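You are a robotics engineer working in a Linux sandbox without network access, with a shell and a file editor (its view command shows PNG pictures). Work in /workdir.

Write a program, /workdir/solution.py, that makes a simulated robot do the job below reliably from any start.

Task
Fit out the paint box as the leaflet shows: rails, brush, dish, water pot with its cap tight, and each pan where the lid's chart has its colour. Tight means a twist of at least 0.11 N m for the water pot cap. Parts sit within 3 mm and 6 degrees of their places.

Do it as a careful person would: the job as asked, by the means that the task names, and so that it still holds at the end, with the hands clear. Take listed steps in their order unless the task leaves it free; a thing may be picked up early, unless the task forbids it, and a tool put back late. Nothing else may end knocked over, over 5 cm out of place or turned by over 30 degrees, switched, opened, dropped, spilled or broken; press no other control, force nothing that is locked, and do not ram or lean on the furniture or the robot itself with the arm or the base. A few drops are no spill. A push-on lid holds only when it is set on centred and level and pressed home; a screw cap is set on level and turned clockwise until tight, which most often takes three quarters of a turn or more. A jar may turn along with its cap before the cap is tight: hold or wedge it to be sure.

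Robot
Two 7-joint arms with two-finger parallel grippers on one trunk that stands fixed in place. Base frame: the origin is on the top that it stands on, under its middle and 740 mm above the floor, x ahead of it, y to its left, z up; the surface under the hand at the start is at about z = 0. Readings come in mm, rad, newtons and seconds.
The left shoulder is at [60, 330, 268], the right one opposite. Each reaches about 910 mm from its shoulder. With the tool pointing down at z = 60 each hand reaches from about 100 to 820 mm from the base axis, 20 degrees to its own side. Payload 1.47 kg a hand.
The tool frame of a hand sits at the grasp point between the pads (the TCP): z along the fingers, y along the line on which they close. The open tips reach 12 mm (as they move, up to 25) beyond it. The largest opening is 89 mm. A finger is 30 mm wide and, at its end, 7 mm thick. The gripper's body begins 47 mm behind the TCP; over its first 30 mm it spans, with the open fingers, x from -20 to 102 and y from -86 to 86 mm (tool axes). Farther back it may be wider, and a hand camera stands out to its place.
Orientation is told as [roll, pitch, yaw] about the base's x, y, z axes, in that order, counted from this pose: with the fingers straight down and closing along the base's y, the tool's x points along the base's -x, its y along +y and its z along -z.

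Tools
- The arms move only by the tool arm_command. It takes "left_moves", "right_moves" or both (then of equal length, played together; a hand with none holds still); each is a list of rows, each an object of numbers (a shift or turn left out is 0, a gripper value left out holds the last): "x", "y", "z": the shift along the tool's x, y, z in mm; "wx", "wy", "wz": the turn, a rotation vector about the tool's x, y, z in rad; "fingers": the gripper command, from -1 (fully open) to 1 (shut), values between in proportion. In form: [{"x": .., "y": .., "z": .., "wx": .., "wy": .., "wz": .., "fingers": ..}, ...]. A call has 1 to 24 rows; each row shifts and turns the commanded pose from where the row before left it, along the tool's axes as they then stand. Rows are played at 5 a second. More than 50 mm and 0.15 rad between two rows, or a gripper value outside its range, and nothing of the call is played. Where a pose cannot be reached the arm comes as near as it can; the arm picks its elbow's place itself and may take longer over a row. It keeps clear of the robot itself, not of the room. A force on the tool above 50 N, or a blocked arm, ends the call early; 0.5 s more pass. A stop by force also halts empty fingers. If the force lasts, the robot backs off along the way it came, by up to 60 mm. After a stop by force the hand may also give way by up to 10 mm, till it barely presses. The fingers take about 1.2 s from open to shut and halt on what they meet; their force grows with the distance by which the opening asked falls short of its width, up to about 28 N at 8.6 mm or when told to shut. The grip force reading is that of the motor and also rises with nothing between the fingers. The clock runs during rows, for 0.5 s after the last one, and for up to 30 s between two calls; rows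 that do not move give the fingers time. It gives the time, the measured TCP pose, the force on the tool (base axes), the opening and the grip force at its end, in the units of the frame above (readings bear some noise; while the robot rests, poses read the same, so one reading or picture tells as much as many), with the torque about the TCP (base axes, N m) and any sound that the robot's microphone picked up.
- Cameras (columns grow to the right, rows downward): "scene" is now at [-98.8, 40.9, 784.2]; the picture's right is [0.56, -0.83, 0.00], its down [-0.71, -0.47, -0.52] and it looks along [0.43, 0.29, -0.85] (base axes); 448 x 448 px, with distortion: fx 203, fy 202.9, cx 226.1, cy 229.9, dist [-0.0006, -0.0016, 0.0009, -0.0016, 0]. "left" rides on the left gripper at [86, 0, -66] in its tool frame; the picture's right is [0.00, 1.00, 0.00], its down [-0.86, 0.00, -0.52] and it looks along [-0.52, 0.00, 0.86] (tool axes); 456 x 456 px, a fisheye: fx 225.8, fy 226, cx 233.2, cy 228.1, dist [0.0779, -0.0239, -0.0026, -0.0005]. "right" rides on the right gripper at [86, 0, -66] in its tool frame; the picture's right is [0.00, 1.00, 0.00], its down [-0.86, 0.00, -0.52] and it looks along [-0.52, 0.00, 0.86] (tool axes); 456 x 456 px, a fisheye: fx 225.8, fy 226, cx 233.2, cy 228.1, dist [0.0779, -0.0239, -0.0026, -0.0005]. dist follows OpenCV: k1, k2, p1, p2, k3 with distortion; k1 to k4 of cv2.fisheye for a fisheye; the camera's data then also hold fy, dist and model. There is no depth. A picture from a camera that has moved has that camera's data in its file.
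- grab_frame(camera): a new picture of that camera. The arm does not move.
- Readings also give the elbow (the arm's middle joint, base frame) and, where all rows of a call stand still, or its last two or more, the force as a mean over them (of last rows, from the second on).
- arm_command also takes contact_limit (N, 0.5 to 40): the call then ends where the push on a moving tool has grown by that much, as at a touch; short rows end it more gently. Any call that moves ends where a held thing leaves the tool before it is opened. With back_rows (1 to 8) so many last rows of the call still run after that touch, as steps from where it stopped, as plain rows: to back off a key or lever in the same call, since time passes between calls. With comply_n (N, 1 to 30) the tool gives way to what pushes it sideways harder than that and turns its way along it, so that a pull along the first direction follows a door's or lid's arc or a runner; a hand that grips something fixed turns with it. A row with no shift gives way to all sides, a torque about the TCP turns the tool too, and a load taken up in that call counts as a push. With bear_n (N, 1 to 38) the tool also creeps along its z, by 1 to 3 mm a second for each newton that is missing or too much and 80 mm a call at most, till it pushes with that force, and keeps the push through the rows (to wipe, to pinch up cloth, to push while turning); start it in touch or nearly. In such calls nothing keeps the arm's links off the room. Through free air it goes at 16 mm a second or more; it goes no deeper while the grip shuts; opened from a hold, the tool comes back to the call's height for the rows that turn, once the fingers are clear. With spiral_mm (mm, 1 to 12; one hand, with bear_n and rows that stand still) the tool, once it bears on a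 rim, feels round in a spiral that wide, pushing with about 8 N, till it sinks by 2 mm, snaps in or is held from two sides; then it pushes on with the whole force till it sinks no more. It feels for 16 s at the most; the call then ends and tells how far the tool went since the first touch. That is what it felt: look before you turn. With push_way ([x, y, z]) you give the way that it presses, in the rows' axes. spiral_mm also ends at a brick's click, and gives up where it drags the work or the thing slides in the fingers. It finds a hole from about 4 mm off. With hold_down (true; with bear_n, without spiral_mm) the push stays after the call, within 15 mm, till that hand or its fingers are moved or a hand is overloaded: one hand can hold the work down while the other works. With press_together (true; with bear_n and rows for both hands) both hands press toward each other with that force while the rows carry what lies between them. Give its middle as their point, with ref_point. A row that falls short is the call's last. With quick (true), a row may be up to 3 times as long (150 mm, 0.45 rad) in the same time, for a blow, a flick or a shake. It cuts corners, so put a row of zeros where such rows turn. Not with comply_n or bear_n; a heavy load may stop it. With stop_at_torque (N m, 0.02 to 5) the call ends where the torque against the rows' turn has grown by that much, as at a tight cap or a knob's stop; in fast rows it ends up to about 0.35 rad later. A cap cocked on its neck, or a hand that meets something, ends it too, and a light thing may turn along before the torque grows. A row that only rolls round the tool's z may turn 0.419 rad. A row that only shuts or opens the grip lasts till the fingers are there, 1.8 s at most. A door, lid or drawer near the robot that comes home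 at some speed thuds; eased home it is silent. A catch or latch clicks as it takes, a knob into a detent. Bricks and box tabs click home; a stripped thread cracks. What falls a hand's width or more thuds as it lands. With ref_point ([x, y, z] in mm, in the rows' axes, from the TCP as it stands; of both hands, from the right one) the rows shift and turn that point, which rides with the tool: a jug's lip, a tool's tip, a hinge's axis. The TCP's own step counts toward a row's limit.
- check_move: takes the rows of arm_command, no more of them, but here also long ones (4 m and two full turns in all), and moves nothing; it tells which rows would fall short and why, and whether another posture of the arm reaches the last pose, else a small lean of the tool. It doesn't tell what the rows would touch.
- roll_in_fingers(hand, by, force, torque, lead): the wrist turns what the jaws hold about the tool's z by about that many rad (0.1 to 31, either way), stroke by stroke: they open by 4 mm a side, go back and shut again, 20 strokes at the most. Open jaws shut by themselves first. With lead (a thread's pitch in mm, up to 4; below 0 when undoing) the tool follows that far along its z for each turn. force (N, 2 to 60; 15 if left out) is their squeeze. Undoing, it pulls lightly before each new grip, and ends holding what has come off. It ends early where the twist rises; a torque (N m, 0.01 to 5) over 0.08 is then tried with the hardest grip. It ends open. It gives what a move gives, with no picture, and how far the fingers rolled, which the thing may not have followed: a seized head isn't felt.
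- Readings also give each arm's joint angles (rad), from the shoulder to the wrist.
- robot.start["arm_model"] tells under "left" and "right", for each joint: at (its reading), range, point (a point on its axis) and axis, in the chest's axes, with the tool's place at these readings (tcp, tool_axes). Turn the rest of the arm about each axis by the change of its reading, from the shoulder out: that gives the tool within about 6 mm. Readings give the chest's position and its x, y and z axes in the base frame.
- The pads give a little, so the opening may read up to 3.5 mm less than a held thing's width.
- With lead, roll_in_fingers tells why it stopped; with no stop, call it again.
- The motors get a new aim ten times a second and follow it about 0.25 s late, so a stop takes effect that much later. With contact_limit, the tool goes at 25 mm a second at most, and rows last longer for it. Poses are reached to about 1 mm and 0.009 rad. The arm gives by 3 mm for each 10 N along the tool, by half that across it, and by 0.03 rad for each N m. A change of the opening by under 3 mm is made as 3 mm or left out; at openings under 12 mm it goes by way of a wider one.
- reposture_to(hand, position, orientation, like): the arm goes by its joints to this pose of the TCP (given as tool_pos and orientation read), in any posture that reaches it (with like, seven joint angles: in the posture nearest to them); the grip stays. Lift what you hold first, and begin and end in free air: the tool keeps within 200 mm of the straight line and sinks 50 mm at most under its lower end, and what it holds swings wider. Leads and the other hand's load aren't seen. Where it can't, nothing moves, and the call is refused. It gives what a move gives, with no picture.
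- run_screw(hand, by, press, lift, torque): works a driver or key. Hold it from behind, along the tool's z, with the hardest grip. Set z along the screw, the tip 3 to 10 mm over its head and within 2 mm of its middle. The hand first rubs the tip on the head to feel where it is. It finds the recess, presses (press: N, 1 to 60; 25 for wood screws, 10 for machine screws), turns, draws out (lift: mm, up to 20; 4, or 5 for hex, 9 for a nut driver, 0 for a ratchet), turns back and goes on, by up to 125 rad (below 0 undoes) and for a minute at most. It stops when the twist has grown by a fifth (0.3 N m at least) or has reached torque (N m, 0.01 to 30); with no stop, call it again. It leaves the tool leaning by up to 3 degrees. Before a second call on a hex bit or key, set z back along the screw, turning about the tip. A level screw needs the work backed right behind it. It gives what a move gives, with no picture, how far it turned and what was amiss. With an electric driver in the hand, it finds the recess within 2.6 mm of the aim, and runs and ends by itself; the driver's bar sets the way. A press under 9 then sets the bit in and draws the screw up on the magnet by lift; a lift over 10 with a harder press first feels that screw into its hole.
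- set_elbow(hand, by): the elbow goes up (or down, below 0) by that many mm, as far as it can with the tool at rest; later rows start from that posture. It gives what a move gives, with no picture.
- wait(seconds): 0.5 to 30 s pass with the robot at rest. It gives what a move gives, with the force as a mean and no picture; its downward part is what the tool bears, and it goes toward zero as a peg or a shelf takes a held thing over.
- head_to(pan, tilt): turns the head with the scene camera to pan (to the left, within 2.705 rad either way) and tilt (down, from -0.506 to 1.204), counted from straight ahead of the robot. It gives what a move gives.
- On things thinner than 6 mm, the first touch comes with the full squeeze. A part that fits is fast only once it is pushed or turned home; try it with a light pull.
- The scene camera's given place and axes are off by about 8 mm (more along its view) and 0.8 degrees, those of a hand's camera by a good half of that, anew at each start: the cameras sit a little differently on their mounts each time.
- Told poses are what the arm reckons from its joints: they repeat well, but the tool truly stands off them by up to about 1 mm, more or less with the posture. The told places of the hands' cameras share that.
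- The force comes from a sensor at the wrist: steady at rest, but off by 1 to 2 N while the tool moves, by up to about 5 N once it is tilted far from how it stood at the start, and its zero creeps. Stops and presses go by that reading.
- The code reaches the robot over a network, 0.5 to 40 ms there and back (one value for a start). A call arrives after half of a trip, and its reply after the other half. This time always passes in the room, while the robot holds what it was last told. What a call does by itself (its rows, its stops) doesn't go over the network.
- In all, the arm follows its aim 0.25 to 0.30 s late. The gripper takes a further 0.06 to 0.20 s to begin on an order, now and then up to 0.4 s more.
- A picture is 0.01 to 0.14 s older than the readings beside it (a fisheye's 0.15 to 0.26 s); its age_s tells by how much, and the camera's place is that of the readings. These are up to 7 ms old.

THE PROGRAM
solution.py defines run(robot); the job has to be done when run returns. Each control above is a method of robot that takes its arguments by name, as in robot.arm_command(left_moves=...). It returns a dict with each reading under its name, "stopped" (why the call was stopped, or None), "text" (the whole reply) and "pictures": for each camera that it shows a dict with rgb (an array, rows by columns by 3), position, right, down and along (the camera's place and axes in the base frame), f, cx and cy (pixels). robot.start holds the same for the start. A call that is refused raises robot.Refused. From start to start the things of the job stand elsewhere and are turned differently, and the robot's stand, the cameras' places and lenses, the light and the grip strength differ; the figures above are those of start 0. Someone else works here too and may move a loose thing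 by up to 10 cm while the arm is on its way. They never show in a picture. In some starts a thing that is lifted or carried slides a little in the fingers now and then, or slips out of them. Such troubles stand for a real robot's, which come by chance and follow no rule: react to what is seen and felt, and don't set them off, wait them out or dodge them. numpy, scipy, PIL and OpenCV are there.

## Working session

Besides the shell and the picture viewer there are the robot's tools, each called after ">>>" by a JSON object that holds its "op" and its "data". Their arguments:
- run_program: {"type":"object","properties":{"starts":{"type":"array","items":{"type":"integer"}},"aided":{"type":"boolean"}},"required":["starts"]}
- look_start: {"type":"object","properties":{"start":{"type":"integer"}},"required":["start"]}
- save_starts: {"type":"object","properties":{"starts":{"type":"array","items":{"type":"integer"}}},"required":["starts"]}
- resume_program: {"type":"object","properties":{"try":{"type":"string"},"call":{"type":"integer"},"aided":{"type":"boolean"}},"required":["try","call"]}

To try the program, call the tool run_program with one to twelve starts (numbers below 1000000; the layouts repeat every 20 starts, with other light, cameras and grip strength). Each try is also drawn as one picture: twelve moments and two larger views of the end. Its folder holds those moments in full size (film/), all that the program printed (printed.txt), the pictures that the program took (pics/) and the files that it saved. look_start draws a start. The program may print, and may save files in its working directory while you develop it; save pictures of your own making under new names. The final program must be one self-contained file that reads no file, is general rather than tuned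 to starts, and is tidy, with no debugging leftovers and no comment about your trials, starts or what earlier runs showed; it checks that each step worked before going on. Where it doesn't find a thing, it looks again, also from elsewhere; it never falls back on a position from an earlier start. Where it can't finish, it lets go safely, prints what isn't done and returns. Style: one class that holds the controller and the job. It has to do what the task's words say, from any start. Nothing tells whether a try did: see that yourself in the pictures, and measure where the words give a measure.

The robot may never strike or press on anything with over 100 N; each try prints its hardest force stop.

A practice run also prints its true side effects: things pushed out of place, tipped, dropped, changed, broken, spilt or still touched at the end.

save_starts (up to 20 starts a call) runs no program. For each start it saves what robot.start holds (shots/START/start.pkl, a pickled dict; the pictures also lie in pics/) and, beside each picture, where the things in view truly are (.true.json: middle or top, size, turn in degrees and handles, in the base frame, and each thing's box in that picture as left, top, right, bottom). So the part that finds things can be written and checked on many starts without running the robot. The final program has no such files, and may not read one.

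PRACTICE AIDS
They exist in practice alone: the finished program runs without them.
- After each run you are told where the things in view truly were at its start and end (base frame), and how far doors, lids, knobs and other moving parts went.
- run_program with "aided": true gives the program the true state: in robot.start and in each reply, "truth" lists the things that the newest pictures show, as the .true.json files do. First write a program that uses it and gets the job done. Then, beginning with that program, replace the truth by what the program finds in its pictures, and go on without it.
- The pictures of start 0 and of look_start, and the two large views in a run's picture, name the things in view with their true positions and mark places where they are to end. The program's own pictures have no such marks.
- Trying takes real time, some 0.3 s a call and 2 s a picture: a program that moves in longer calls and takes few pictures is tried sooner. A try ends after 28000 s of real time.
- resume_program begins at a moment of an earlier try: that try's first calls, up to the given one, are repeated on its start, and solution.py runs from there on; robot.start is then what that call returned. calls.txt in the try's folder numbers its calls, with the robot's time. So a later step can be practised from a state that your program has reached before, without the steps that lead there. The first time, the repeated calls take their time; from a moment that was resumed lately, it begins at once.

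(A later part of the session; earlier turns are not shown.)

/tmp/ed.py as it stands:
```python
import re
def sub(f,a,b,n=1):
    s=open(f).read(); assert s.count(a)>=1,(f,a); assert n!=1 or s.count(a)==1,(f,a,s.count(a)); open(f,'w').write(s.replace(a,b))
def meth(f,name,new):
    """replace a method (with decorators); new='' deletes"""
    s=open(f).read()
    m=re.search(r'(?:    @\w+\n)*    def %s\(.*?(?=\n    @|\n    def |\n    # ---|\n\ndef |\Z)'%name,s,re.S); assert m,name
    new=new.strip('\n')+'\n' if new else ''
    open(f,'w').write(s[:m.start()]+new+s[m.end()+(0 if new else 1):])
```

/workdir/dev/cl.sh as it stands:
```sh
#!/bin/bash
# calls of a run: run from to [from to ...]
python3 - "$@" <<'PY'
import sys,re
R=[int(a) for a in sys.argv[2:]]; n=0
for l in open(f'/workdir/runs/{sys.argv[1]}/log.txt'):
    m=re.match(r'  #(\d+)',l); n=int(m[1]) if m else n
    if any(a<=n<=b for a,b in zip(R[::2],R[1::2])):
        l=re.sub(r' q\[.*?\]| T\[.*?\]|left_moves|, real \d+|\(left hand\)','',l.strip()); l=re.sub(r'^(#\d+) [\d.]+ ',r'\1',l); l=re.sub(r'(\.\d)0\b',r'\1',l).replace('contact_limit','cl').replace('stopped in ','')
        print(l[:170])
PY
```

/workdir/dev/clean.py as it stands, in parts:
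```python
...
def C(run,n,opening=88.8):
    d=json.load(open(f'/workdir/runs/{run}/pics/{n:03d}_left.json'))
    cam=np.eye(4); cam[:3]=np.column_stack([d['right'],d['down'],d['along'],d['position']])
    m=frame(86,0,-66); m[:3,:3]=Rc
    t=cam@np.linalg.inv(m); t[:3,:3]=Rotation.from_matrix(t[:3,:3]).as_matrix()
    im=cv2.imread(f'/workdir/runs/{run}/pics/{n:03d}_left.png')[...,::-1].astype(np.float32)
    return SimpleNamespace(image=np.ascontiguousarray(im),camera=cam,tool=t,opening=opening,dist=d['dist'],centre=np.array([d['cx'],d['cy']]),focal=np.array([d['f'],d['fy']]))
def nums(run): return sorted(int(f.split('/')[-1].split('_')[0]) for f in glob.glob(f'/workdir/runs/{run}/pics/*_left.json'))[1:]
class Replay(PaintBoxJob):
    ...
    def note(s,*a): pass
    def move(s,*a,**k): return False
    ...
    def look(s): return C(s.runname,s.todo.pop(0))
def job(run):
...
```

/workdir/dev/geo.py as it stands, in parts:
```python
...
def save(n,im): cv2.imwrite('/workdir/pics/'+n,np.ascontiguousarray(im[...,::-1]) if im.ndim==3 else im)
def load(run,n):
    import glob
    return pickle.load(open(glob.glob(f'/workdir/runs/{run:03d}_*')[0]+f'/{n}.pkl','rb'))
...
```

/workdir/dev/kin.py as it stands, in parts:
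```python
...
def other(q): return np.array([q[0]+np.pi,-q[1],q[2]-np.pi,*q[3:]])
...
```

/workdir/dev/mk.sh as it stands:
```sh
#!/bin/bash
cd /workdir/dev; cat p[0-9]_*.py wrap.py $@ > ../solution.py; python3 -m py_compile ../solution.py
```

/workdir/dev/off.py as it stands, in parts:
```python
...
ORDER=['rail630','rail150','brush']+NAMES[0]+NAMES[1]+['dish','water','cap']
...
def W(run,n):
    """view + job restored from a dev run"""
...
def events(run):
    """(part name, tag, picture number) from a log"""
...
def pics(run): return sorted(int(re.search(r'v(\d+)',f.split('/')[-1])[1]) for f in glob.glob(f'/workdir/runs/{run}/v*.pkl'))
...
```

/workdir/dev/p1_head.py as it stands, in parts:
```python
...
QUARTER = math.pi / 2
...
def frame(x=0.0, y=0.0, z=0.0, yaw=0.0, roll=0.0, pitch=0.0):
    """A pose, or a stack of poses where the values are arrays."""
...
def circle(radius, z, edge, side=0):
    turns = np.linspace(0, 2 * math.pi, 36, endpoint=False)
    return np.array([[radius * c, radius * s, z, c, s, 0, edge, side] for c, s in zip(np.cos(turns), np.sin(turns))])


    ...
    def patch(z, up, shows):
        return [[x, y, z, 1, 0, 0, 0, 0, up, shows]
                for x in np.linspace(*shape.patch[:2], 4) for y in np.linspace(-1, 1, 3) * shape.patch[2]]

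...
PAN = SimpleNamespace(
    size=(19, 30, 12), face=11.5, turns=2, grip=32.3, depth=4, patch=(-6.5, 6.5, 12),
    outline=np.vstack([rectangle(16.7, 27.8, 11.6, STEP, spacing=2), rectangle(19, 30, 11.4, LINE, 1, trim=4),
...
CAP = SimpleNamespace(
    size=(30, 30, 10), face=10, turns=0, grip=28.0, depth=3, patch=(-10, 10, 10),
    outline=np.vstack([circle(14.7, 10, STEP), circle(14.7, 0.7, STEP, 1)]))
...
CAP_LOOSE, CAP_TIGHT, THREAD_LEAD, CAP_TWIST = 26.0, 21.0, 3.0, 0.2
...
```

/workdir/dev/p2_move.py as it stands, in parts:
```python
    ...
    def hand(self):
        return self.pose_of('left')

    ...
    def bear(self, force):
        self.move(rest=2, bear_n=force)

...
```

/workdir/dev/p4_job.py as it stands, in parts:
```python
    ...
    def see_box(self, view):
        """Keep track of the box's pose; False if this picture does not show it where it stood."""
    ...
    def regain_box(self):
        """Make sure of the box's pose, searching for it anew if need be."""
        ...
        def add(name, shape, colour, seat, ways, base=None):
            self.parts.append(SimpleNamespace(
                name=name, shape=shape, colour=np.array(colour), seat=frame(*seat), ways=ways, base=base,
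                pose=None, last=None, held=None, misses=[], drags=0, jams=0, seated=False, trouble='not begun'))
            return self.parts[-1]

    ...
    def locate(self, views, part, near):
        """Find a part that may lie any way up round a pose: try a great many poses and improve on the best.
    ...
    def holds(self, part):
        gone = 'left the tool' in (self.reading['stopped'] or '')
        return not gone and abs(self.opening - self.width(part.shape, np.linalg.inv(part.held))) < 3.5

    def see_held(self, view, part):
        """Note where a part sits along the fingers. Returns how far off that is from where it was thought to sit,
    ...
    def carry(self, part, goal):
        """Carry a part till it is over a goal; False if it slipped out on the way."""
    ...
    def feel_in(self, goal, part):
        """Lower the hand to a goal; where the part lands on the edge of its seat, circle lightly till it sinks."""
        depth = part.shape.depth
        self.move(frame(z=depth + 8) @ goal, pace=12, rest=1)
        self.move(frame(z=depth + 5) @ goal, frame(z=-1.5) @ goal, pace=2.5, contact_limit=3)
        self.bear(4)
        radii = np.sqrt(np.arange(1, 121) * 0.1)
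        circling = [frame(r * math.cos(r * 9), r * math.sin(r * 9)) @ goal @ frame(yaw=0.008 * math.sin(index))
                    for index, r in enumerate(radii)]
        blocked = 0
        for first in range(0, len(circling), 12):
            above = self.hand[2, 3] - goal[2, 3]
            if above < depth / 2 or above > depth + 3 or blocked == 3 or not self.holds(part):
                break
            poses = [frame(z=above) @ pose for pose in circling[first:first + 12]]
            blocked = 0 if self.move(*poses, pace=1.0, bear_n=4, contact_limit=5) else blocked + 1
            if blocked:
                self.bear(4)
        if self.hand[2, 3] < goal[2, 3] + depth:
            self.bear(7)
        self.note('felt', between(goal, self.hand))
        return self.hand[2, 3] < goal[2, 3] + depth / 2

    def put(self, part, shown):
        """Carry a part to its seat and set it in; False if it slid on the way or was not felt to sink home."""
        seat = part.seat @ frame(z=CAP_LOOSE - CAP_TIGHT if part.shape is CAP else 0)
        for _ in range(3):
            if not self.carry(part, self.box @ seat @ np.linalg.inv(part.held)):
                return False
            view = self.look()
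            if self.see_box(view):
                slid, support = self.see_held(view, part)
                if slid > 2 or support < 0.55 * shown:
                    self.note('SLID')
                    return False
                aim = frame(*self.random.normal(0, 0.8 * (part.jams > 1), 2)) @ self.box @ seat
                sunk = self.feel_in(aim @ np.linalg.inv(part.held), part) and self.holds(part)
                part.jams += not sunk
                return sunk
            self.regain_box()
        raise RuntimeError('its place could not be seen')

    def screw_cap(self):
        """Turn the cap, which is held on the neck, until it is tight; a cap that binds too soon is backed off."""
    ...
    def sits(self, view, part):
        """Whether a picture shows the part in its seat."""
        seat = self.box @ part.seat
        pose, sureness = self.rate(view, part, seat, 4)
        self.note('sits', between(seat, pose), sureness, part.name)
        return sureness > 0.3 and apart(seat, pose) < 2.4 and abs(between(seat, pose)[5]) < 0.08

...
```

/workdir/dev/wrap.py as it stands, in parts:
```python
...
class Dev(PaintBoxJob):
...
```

>>> {"op": "resume_program", "data": {"try": "032_start51", "call": 128, "aided": true}}

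```text
start 51: the program ran to its end; ended at 186 s after 1 calls; force stops 0; side effects: paint tin is still touched; pan pink is still touched; picture: runs/033_start51/film.png
truly, at the start (base frame, mm): pan rail middle [328.0, 630.0, 16.0], turned -90.0 degrees; pan rail middle [328.0, 150.0, 16.0], turned -90.0 degrees; yellow paint pan middle [255.0, 590.0, 15.0], turned -90.0 degrees; orange paint pan middle [190.0, 100.0, 15.0], turned -90.0 degrees; red paint pan middle [190.0, 620.0, 15.0], turned -90.0 degrees; pink paint pan middle [255.0, 130.0, 15.0], turned -90.0 degrees; purple paint pan middle [190.0, 220.0, 15.0], turned -90.0 degrees; blue paint pan middle [255.0, 650.0, 15.0], turned -90.0 degrees; teal paint pan middle [190.0, 160.0, 15.0], turned -90.0 degrees; green paint pan middle [190.0, 560.0, 15.0], turned -90.0 degrees; brown paint pan middle [255.0, 190.0, 15.0], turned -90.0 degrees; black paint pan middle [190.0, 680.0, 15.0], turned -90.0 degrees; red travel brush middle [400.0, 630.0, 23.0], turned -90.0 degrees; square mixing dish middle [405.0, 75.0, 17.0], turned -90.0 degrees; square water pot middle [405.0, 200.0, 24.0], turned -90.0 degrees; water pot cap middle [405.0, 140.0, 14.0], turned -90.0 degrees
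truly, at the end (base frame, mm): pan rail middle [258.0, 425.0, 20.0], turned -90.0 degrees; pan rail middle [198.0, 424.0, 20.0], turned -90.0 degrees; yellow paint pan middle [255.0, 590.0, 15.0], turned -90.0 degrees; orange paint pan middle [190.0, 100.0, 15.0], turned -90.0 degrees; red paint pan middle [190.0, 620.0, 15.0], turned -90.0 degrees; pink paint pan middle [257.0, 398.0, 31.0], turned -89.0 degrees; purple paint pan middle [258.0, 371.0, 29.0], turned -90.0 degrees; teal paint pan middle [190.0, 160.0, 15.0], turned -90.0 degrees; brown paint pan middle [255.0, 190.0, 15.0], turned -90.0 degrees; black paint pan middle [190.0, 680.0, 15.0], turned -90.0 degrees; red travel brush middle [228.0, 425.0, 33.0], turned -91.0 degrees; square mixing dish middle [405.0, 75.0, 17.0], turned -90.0 degrees; square water pot middle [405.0, 200.0, 24.0], turned -90.0 degrees; water pot cap middle [405.0, 140.0, 14.0], turned -90.0 degrees; paint box middle [228.0, 390.0, 22.0], turned -90.0 degrees; paint kit board middle [300.0, 390.0, 11.0], turned -90.0 degrees
truly, parts that move: paint box lid turns from 0 (shut) to 180 (open) degrees: 180 at the start, 180 to 180 on the way, 180 at the end
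 [257.9, 398.2, 57.9] [0.002, 0.005, 1.58] [0.3, -0.1, 1.3] [-0.05, 0.03, -0.01] 29.9 None
{'name': 'pan rail', 'centre': [258.0, 425.0, 20.0], 'yaw': -90.0, 'tilt': 0}
{'name': 'pan rail', 'centre': [198.0, 424.0, 20.0], 'yaw': -90.0, 'tilt': 0}
{'name': 'pink paint pan', 'centre': [257.0, 398.0, 31.0], 'yaw': -89.0, 'tilt': 1}
{'name': 'purple paint pan', 'centre': [258.0, 371.0, 29.0], 'yaw': -90.0, 'tilt': 0}
```

```bash
cd /workdir/dev; for f in ../runs/0{2[4-9],3[01]}_*/log.txt; do awk -v f=$f '/^  #/{n=$1} /^=====/{nm=$2 $3 $6} /bear_n=4 contact_limit=5/{c++} /^felt/{ if (c>0) {split(f,a,"/"); printf "%s %s %s c%d z%s; ", a[3],nm,n,c,$4}; c=0}' $f; done; echo; cat ../runs/0{2[4-9],3[01]}_*/log.txt | grep -c ^felt
```

```text
025_start6 pan2back #221 c4 z-0.3; 026_start5 dishNone0.95] #134 c1 z0.3; 026_start5 pan2front #549 c3 z3.2; 026_start6 backrail9.1 #70 c1 z0.1; 026_start6 dishNone0.95] #175 c5 z7.1; 026_start6 capNone0.95] #359 c8 z2.5; 026_start6 capNone0.95] #388 c3 z2.5; 026_start6 capNone0.95] #423 c10 z2.3; 026_start6 capNone0.95] #460 c10 z2.6; 028_start5 frontrail8.9 #50 c1 z0.1; 028_start5 dishNone0.95] #170 c1 z0.8; 030_start31 backrail8.9 #93 c1 z0.4; 030_start31 pan2back #176 c1 z0.0; 030_start31 pan4back #222 c4 z-0.2; 030_start31 pan2front #285 c1 z-0.1; 030_start31 pan4front #329 c2 z-0.4; 030_start31 pan5front #351 c1 z-0.6; 030_start31 dish<406.186.9> #374 c1 z1.0; 030_start31 waterpot8.9 #396 c1 z0.2; 030_start5 waterpot8.8 #89 c1 z0.1; 031_start32 backrail9.0 #50 c1 z-0.1; 031_start32 pan2back #133 c2 z0.1; 031_start32 pan4back #177 c1 z-0.1; 031_start32 pan5back #222 c1 z0.6; 031_start32 pan1front #246 c2 z0.6; 031_start32 pan4front #311 c2 z-0.1; 031_start32 dish<405.086.9> #355 c1 z0.2; 031_start33 backrail8.9 #50 c1 z-0.1; 031_start33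 pan2front #236 c1 z-0.2; 031_start33 pan4front #281 c2 z-0.8; 031_start33 waterpot8.9 #368 c1 z-0.4; 031_start34 backrail8.9 #50 c1 z0.1; 031_start34 pan4back #173 c1 z0.4; 031_start34 pan2front #238 c2 z-0.2; 031_start34 pan4front #285 c3 z2.4; 031_start34 pan4front #309 c1 z0.2; 031_start34 dish<404.586.9> #353 c1 z0.0; 031_start34 waterpot8.9 #375 c1 z-0.1; 031_start35 pan2front #294 c3 z-0.7; 031_start35 pan4front #340 c2 z-0.6; 031_start35 pan5front #364 c2 z-0.6; 031_start36 backrail8.9 #50 c1 z-0.2; 031_start36 frontrail8.9 #72 c1 z-0.7; 031_start36 pan4back #176 c1 z0.1; 031_start36 pan2front #244 c3 z-0.3; 031_start36 pan4front #288 c2 z-0.7; 031_start36 pan5front #310 c1 z-0.7; 031_start38 pan2back #131 c1 z0.0; 031_start38 pan3front #255 c1 z-0.0; 031_start38 pan4front #282 c3 z-0.4; 031_start38 dish<405.786.9> #326 c1 z0.3; 031_start38 waterpot9.0 #350 c2 z-0.3; 
155
```

```bash
cd /workdir/dev; ./cl.sh 031_start34 274 285; ./cl.sh 031_start35 286 294; for k in 1 2 3 4 5; do echo -n "pan$k: "; for f in ../runs/03[01]_*/log.txt; do awk -v k=$k '/^=====/{on=($2=="pan" && $3==k)} /bear_n=4 contact_limit=5/{c++} /^felt/{ if (on) printf "%s,%s,%s%s) ", $2,$3,$8,(c?"*":""); c=0}' $f; done | tr -d ')' ; echo; done
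```

```text
#274 =14 [199.3 449.8 85.4] [0.01 -0.01 1.57] F[-0.3 -0.1 -0.1] op30.0
#275 look [teal paint pan [1.07 0.11 -26.41] [199.0 451.0 59.0] -90.0 1]
box <229.1 390.1 13.4 89.8> 0.02 1.0
held <0.3 0.0 -32.3 -0.0> -0.15 0.7
#276 =3 [198.7 450.1 67.3] [-0.0 0.0 1.56] F[0.2 0.1 -0.1] op30.0
#277 =7 cl=3 [199.0 450.4 58.5] [-0.0 0.0 1.57] F[0.1 -0.6 0.5] op30.0 row 7 : touch
#278 =2 bear_n=4 [199.0 450.4 58.3] [-0.0 0.0 1.57] F[-1.4 -1.7 7.1] op30.0
#279 =12 bear_n=4 cl=5 [200.0 450.7 58.7] [0.0 -0.0 1.56] F[-0.2 -0.2 1.0] op30.0 row 7 : touch
#280 =2 bear_n=4 [200.0 450.7 58.6] [0.0 -0.0 1.56] F[-0.7 -0.7 3.6] op30.0
#281 =14 bear_n=4 cl=5 [199.1 449.6 58.3] [-0.0 0.0 1.57] F[-0.4 0.0 2.4] op30.0 row 9 : touch
#282 =2 bear_n=4 [199.1 449.6 58.1] [-0.0 0.0 1.57] F[-1.1 -0.7 3.8] op30.0
#283 =14 bear_n=4 cl=5 [198.5 451.1 58.3] [-0.0 -0.0 1.58] F[-0.4 -0.4 0.0] op30.0 row 8 : touch
#284 =2 bear_n=4 [198.8 451.2 58.1] [-0.01 -0.0 1.57] F[-1.5 -1.9 6.5] op30.0
#285 =2 bear_n=7 [198.8 451.1 57.6] [-0.01 0.0 1.57] F[-1.9 -2.0 6.0] op30.0
felt (0.8 0.2 2.4 | -0.3 -0.0 0.3)
#286 =3 [197.2 396.3 67.9] [-0.0 -0.0 1.58] F[0.0 0.2 -0.3] op30.1
#287 =7 cl=3 [198.6 396.3 58.7] [-0.0 -0.0 1.58] F[-0.1 -0.2 0.4] op30.1 row 7 : touch
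#288 =2 bear_n=4 [198.6 396.4 58.4] [-0.0 -0.0 1.57] F[-1.8 -0.1 6.3] op30.1
#289 =13 bear_n=4 cl=5 [197.7 397.0 57.9] [-0.0 0.0 1.56] F[0.6 2.1 3.0] op30.1
#290 =13 bear_n=4 cl=5 [197.5 395.3 57.9] [0.0 0.0 1.57] F[-0.3 0.7 1.3] op30.1 row 7 : touch
#291 =2 bear_n=4 [197.5 395.3 57.6] [0.0 0.0 1.57] F[-0.9 0.1 2.9] op30.1
#292 =14 bear_n=4 cl=5 [196.7 395.4 54.8] [-0.0 0.0 1.57] F[0.1 0.8 0.4] op30.1 row 13 : touch
#293 =2 bear_n=4 [196.7 395.4 54.6] [-0.0 0.0 1.57] F[-1.5 0.2 6.5] op30.1
#294 =2 bear_n=7 [196.7 395.4 54.6] [-0.0 0.0 1.57] F[-1.5 0.3 6.5] op30.1
felt (-0.8 1.0 -0.7 | -0.2 0.1 0.1)
pan1: (0.2,-0.8,-0.4 (0.4,-0.4,0.1 (0.1,-0.3,-0.0 (-0.4,-1.1,0.1* (0.5,-0.7,-0.1 (0.6,-0.4,0.1 (0.3,0.1,-0.1 (0.3,0.2,0.2 (0.6,0.0,-0.0 (0.3,0.2,0.1 (0.8,-0.0,0.0 (0.4,-0.9,0.2 (-0.1,0.0,-0.0 (-0.0,-0.7,0.0 
pan2: (0.2,-0.8,0.1* (-0.2,0.6,-0.1* (0.5,-0.1,-0.9* (0.2,0.3,0.0 (0.2,-0.3,-0.0 (-0.1,-0.2,-0.2* (0.0,0.1,0.1 (-0.5,0.8,-0.2* (0.3,-0.9,-0.3 (-0.8,1.0,0.1* (0.5,-1.1,-0.3 (-0.6,0.8,0.2* (0.7,-0.6,-0.5* (0.6,0.0,0.1 
pan3: (0.1,-0.6,0.6 (0.2,0.4,-0.3 (0.1,-1.2,0.3 (0.6,0.1,-0.3 (0.8,-0.2,-0.1 (-0.1,-1.1,-0.2 (0.2,-0.1,0.2 (0.5,-0.2,0.1 (0.4,-0.7,0.1 (0.6,-0.4,-0.0 (0.3,-0.4,0.3 (0.1,-0.3,0.2 (0.6,-0.7,0.2 (-0.0,-0.7,-0.2* 
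pan4: (1.2,-1.8,0.2* (0.7,1.0,-0.2* (0.3,-1.1,-0.2* (-1.3,0.9,-0.1* (-0.1,-0.7,-0.2 (-1.4,1.0,0.3* (-0.3,-0.2,-0.4* (0.8,0.2,0.3* (-0.4,1.5,-0.3* (0.7,-0.7,0.0 (-0.5,1.1,-0.1* (0.7,-0.8,-0.1* (-1.3,0.9,-0.0* (0.2,-0.8,0.2 (1.0,0.8,0.4* 
pan5: (0.4,-0.7,-0.2 (-0.3,-0.3,-0.3* (-0.1,-0.4,0.2* (-0.0,-0.2,0.4 (0.3,-0.5,0.1 (0.4,0.2,0.3 (0.6,-0.3,0.4 (-0.0,-0.0,-0.1 (0.5,-0.0,-0.1 (-0.7,-0.3,-0.2* (1.1,-0.8,0.0 (0.1,-0.1,-0.4* (0.8,-0.7,-0.2 (0.3,-0.3,0.3 
```

```bash
cd /workdir/dev; cat > x_peek.py <<'E'


def run(robot):
    j = Dev(robot)
    rnd = np.random.default_rng(1)
    out = []
    for y0 in (398.0, 425.0):
        for k in range(70 if y0 < 400 else 40):
            goal = frame(258.5 + rnd.uniform(-1.5, 1.5), y0 + rnd.uniform(-1.5, 1.5), 55.5, QUARTER + rnd.uniform(-.01, .01))
            j.move(frame(z=10) @ j.hand, frame(z=10) @ goal, pace=6)
            j.move(frame(z=7) @ goal, frame(z=-1.5) @ goal, pace=2.5, contact_limit=3)
            j.bear(4)
            out.append([y0, *j.hand[:3, 3], *j.reading['left_orientation'], *j.reading['left_contact_force'], *j.reading['left_ft_torque']])
    np.save('map.npy', out)
E
./mk.sh x_peek.py
```

```text
(no output)
```

>>> {"op": "resume_program", "data": {"try": "032_start51", "call": 128}}

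```text
start 51: the program ran to its end; ended at 584 s after 330 calls; force stops 0; side effects: pan pink is still touched; travel brush is still touched; picture: runs/034_start51/film.png
truly, at the start (base frame, mm): pan rail middle [328.0, 630.0, 16.0], turned -90.0 degrees; pan rail middle [328.0, 150.0, 16.0], turned -90.0 degrees; yellow paint pan middle [255.0, 590.0, 15.0], turned -90.0 degrees; orange paint pan middle [190.0, 100.0, 15.0], turned -90.0 degrees; red paint pan middle [190.0, 620.0, 15.0], turned -90.0 degrees; pink paint pan middle [255.0, 130.0, 15.0], turned -90.0 degrees; purple paint pan middle [190.0, 220.0, 15.0], turned -90.0 degrees; blue paint pan middle [255.0, 650.0, 15.0], turned -90.0 degrees; teal paint pan middle [190.0, 160.0, 15.0], turned -90.0 degrees; green paint pan middle [190.0, 560.0, 15.0], turned -90.0 degrees; brown paint pan middle [255.0, 190.0, 15.0], turned -90.0 degrees; black paint pan middle [190.0, 680.0, 15.0], turned -90.0 degrees; red travel brush middle [400.0, 630.0, 23.0], turned -90.0 degrees; square mixing dish middle [405.0, 75.0, 17.0], turned -90.0 degrees; square water pot middle [405.0, 200.0, 24.0], turned -90.0 degrees; water pot cap middle [405.0, 140.0, 14.0], turned -90.0 degrees
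truly, at the end (base frame, mm): pan rail middle [257.0, 424.0, 20.0], turned -90.0 degrees; pan rail middle [198.0, 424.0, 20.0], turned -90.0 degrees; yellow paint pan middle [255.0, 590.0, 15.0], turned -90.0 degrees; orange paint pan middle [190.0, 100.0, 15.0], turned -90.0 degrees; red paint pan middle [190.0, 620.0, 15.0], turned -90.0 degrees; pink paint pan middle [257.0, 424.0, 29.0], turned -91.0 degrees; purple paint pan middle [257.0, 370.0, 29.0], turned -90.0 degrees; blue paint pan middle [255.0, 650.0, 15.0], turned -90.0 degrees; teal paint pan middle [190.0, 160.0, 15.0], turned -90.0 degrees; brown paint pan middle [255.0, 190.0, 15.0], turned -90.0 degrees; black paint pan middle [190.0, 680.0, 15.0], turned -90.0 degrees; red travel brush middle [228.0, 425.0, 33.0], turned -91.0 degrees; square mixing dish middle [405.0, 75.0, 17.0], turned -90.0 degrees; square water pot middle [405.0, 200.0, 24.0], turned -90.0 degrees; water pot cap middle [405.0, 140.0, 14.0], turned -90.0 degrees; paint box middle [228.0, 390.0, 22.0], turned -90.0 degrees
```

```bash
cd /workdir/dev; cat > /tmp/a.py <<'E'
import numpy as np,cv2
a=np.load('/workdir/runs/034_start51/map.npy'); ims=[]
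for y0 in (398,425):
    im=np.full((500,500,3),255,np.uint8)
    for k in range(-2,3): cv2.line(im,(250+100*k,0),(250+100*k,500),(220,)*3); cv2.line(im,(0,250+100*k),(500,250+100*k),(220,)*3)
    for r in a[a[:,0]==y0]:
        # tip position, using the tilt
        x=r[1]-30*r[5]*np.cos(r[6])-30*r[4]*np.sin(r[6]); y=r[2]-30*r[5]*np.sin(r[6])+30*r[4]*np.cos(r[6])
        u=(int(250+100*(x-258.5)),int(250-100*(y-y0))); z=r[3]-55.5
        c=(0,160,0) if z<1.3 else (0,140,255) if z<3.3 else (0,0,255)
        cv2.circle(im,u,4,c,-1); cv2.putText(im,'%.1f'%z,(u[0]+4,u[1]),0,.33,c)
        cv2.line(im,u,(int(u[0]+10*r[7]),int(u[1]-10*r[8])),(255,0,0))
    ims.append(im)
cv2.imwrite('/workdir/pics/v.png',np.hstack(ims))
E
python3 - < /tmp/a.py
```

```text
(no output)
```

View /workdir/pics/v.png

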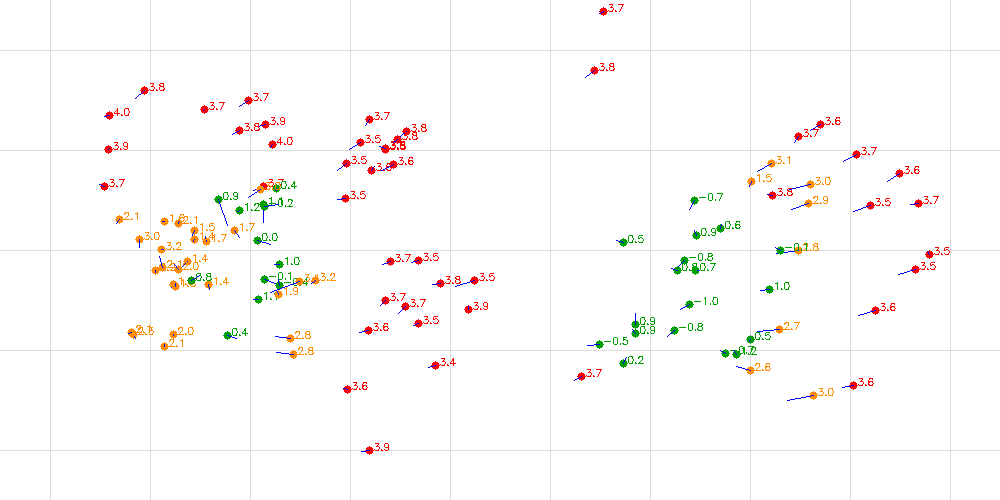

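```bash
cd /workdir/dev; cat > /tmp/a.py <<'E'
from ed import *
sub('p1_head.py','grip=32.3, depth=4','grip=33.3, depth=4')
sub('p4_job.py','if above < depth / 2 or','if above < 0.55 * depth or')
sub('p4_job.py','goal[2, 3] + depth / 2','goal[2, 3] + 0.55 * depth')
meth('p4_job.py','put','''    def put(self, part, shown):
        """Carry a part to its seat and set it in; False if it slid on the way or was not felt to sink home."""
        seat = part.seat @ frame(z=CAP_LOOSE - CAP_TIGHT if part.shape is CAP else 0)
        for just_found in (False, True):
            if not self.carry(part, self.box @ seat @ np.linalg.inv(part.held)):
                return False
            view = self.look()
            # Where the chart is out of sight, the seated parts tell that the box has not moved.
            if self.see_box(view) or just_found or sum(self.sits(view, other) for other in self.parts if other.seated) > 2:
                break
            self.regain_box()
        slid, support = self.see_held(view, part)
        if slid > 2 or support < 0.55 * shown:
            self.note('SLID')
            return False
        aim = frame(*self.random.normal(0, 0.8 * (part.jams > 1), 2)) @ self.box @ seat
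        sunk = self.feel_in(aim @ np.linalg.inv(part.held), part) and self.holds(part)
        part.jams += not sunk
        return sunk
''')
from clean import *
for s in (37,44,47,50,51):
    run=f'032_start{s}'; j=job(run); seat(j,range(13))
    for n in [n for n in nums(run) if np.linalg.norm(C(run,n).tool[:3,3]-[199,316,85])<6][:3]:
        v=C(run,n,49); print(s,n,j.see_box(v),''.join(str(int(j.sits(v,p))) for p in j.parts[:13]))
E
python3 - < /tmp/a.py; cat t_loc.py t_loc2.py
```

```text
37 397 True 0011111111111
37 408 True 0011111111111
44 396 False 0011111111111
44 401 True 0011111111111
44 411 True 0011111111111
47 380 False 0011111011111
47 386 False 0011111011111
47 391 False 0011111011111
50 430 False 0011111111111
50 490 False 0011111011111
50 496 False 0011011011111
51 491 True 0011111111110
51 500 True 0011111111111
from off import *
def cases():
  out=[]
  for run in ['018_start5','018_start6']:
    L=[l for l in open(f'/workdir/runs/{run}/log.txt') if l.startswith('DROPPED')]
    E=[e for e in events(run) if e[1]=='DROPPED']
    for l,(part,tag,n) in zip(L,E): out.append((run,int(l.split()[1]),eval(l[l.index('{'):]),[n-6,n-4,n-2,n]))
  run='020_start6'; ns=pics(run)
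  for n,k,nm in ((738,11,'teal'),(782,11,'teal'),(244,6,'orange'),(110,2,'brush')):
    ms=[m for m in ns if m>=n][:4]; out.append((run,k,[t for t in W(run,ms[2])[1].truth if nm in t['name']][0],ms))
  return out
def setup(run,k,t,ms):
    j,v=W(run,ms[-1]); views=[W(run,m)[1] for m in ms]
    T={x['name']+str(round(x['centre'][1]/5)):x for w in views for x in w.truth}.values()
    for i,(q,nm) in enumerate(zip(j.parts,ORDER)):
        c=[x for x in T if (nm+' paint' in x['name'] or x['name'].endswith({'water':'water pot'}.get(nm,nm.rstrip('0123456789')))) and np.linalg.norm(np.subtract(x['centre'],t['centre']))>8]
        if i!=k and not q.seated and c: x=c[i%len(c)]; q.pose=frame(*x['centre'],np.radians(x['yaw']))@frame(z=-q.shape.size[2]/2)
    return j,views,j.parts[k]
def test(run,k,t,ms,off=(25,-20)):
    j,views,p=setup(run,k,t,ms); t0=time.time()
    s,pose=j.locate(views,p,frame(*np.add(t['centre'][:2],off),0,QUARTER))
    c=(pose@frame(z=p.shape.size[2]/2))[:3,3]
    sp,tu,f=j.dbg; far=np.linalg.norm(sp-t['centre'],axis=1)>12; flip=~far&(abs(np.degrees(np.arccos(np.clip(tu[:,2,2],-1,1)))-t['tilt'])>50)
    return '%s %d %s t%d->%.0f e%.1f dyaw%.0f s%.2f far %.2f%s flip %.2f %.0fs'%(run[-1],ms[0],t['name'][:6],t['tilt'],np.degrees(np.arccos(pose[2,2])),np.linalg.norm(c-t['centre']),wrapped(np.degrees(np.arctan2(pose[1,0],pose[0,0]))-t['yaw'],180),s,(f*far).max(),(sp[(f*far).argmax()]).round().astype(int) if (f*far).max()>.2 else '',(f*flip).max(),time.time()-t0)
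def _t(c): return test(*c)
def all_(sel=None):
    from multiprocessing import get_context
    cv2.setNumThreads(1); C=cases(); C=[C[i] for i in sel] if sel else C
    with get_context('fork').Pool(2) as P: print('\n'.join(P.map(_t,C,1)))
from off import *
def cases(run,k,nm):
    P=pics(run); out=[]
    for part,tag,n in events(run):
        if tag=='located':
            ms=[m for m in P if m<=n][-4:]
            T=[t for m in ms for t in W(run,m)[1].truth if t['name'].endswith(nm)]
            if T: out.append((run,k,T[-1],ms))
    return out
def test(c):
    run,k,t,ms=c
    j,v=W(run,ms[-1]); views=[W(run,m)[1] for m in ms]; p=j.parts[k]; p.misses=[]
    s,pose=j.locate(views,p,frame(*np.add(t['centre'][:2],(15,-10)),0,QUARTER))
    c=(pose@frame(z=p.shape.size[2]/2))[:3,3]
    sp,tu,f=j.dbg; far=np.linalg.norm(sp-t['centre'],axis=1)>8; opp=~far&(tu[:,:,2]@pose[:3,2]<0)
    return '%s %d %s %s t%d->%.0f e%.1f up%s s%.2f near %.2f opp %.2f far %.2f'%(run,ms[-1],t['name'][:5],t['centre'],t['tilt'],np.degrees(np.arccos(pose[2,2])),np.linalg.norm(c-t['centre']),pose[:3,2],s,(f*~far).max(),(f*opp).max(),(f*far).max())
def many(C):
    from multiprocessing import get_context
    cv2.setNumThreads(1)
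    with get_context('fork').Pool(2) as P: print('\n'.join(P.map(test,C,1)))
def show(C,r=40,k=3):
    cv2.imwrite('/tmp/o.png',np.vstack([np.hstack([crop(*W(run,m),t['centre'],r=r,k=k) for m in ms]) for run,_,t,ms in C])[...,::-1])
```

```bash
cd /workdir/dev; cat > suite.py <<'E'
from clean import *
import t_loc
TN={'water':'water pot','rail630':'pan rail','rail150':'pan rail'}
def build():
    out=[('old',)+c for c in t_loc.cases()]; seen=[]
    for d in sorted(glob.glob('/workdir/runs/0[23]*_start*')):
        run=d.split('/')[-1]
        if run<'021' or not os.path.exists(d+'/log.txt'): continue
        P=pics(run)
        for part,tag,n in events(run):
            if tag!='located' or part is None: continue
            ms=[m for m in P if m<=n][-4:]; j,v=W(run,ms[-1])
            k=[q.name for q in j.parts].index(part); nm=ORDER[k]
            mid=np.mean([W(run,m)[1].tool[:2,3] for m in ms[:2]],0)
            T=[t for m in ms for t in (W(run,m)[1].truth or []) if (nm+' paint' in t['name'] or t['name'].endswith(TN.get(nm,nm))) and np.linalg.norm(t['centre'][:2]-mid)<115]
            if not T: continue
            t=min(T,key=lambda t:np.linalg.norm(t['centre'][:2]-mid))
            if any(r==run and kk==k and np.linalg.norm(np.subtract(tt['centre'],t['centre']))<4 and abs(tt['tilt']-t['tilt'])<10 for r,kk,tt in seen): continue
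            seen.append((run,k,t)); out.append(('dev',run,k,t,ms))
    D=lambda c,tilt:dict(name='dish',centre=c,tilt=tilt,yaw=0)
    out+=[('c','032_start47',13,D([349,332,41],95),[457,459,461,463]),('c','032_start47',13,D([349,332,41],95),[491,493,495,497]),('c','032_start50',13,D([199,316,21],0),[442,444,446,448])]
    pickle.dump(out,open('/workdir/dev/cases.pkl','wb')); return out
def cases(): return pickle.load(open('/workdir/dev/cases.pkl','rb'))
def setup(c):
    kind,run,k,t,ms=c
    if kind=='old': return t_loc.setup(run,k,t,ms)
    if kind=='dev': j,v=W(run,ms[-1]); views=[W(run,m)[1] for m in ms]
    else:
        j=job(run); seat(j,list(range(13))+[14,15]*(run[-2:]=='47')); views=[C(run,m) for m in ms]
    j.parts[k].misses=[]; return j,views,j.parts[k]
def test(i,c,patch=None):
    j,views,p=setup(c); t=c[3]
    if patch: patch(j)
    s,pose=j.locate(views,p,frame(*np.add(t['centre'][:2],(15,-10)),0,QUARTER))
    m=(pose@frame(z=p.shape.size[2]/2))[:3,3]
    sp,tu,f=j.dbg; far=np.linalg.norm(sp-t['centre'],axis=1)>14
    return '%d %s %s t%d>%.0f e%.0f s%.2f/%.2f'%(i,ORDER[c[2]][:5],','.join('%d'%a for a in t['centre']),t['tilt'],np.degrees(np.arccos(pose[2,2])),np.linalg.norm(m-t['centre']),(f*~far).max(),(f*far).max())
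E
cat > /tmp/a.py <<'E'
from suite import *
cv2.setNumThreads(1)
C_=build(); print(len(C_),flush=True)
for i,c in enumerate(C_): print(test(i,c),flush=True)
E
nproc; (python3 - < /tmp/a.py > /tmp/base.txt 2>&1 &) ; ./mk.sh; sleep 60; cat /tmp/base.txt
```

```text
2
Traceback (most recent call last):
  File "<stdin>", line 3, in <module>
  File "/workdir/dev/suite.py", line 13, in build
    k=[q.name for q in j.parts].index(part); nm=ORDER[k]
ValueError: 'drop dish\n' is not in list
```

```bash
cd /workdir/dev; sed -i "s/            k=\[q.name for q in j.parts\].index(part); nm=ORDER\[k\]/            ks=[i for i,q in enumerate(j.parts) if q.name in part]\n            if not ks: continue\n            k=ks[-1]; nm=ORDER[k]/" suite.py; (python3 - < /tmp/a.py > /tmp/base.txt 2>&1 &) ; sleep 45; cat /tmp/base.txt
```

```text
112
0 red 190,620,15 t0>4 e1 s0.46/0.08
1 orang 190,100,15 t0>4 e1 s0.45/0.17
```

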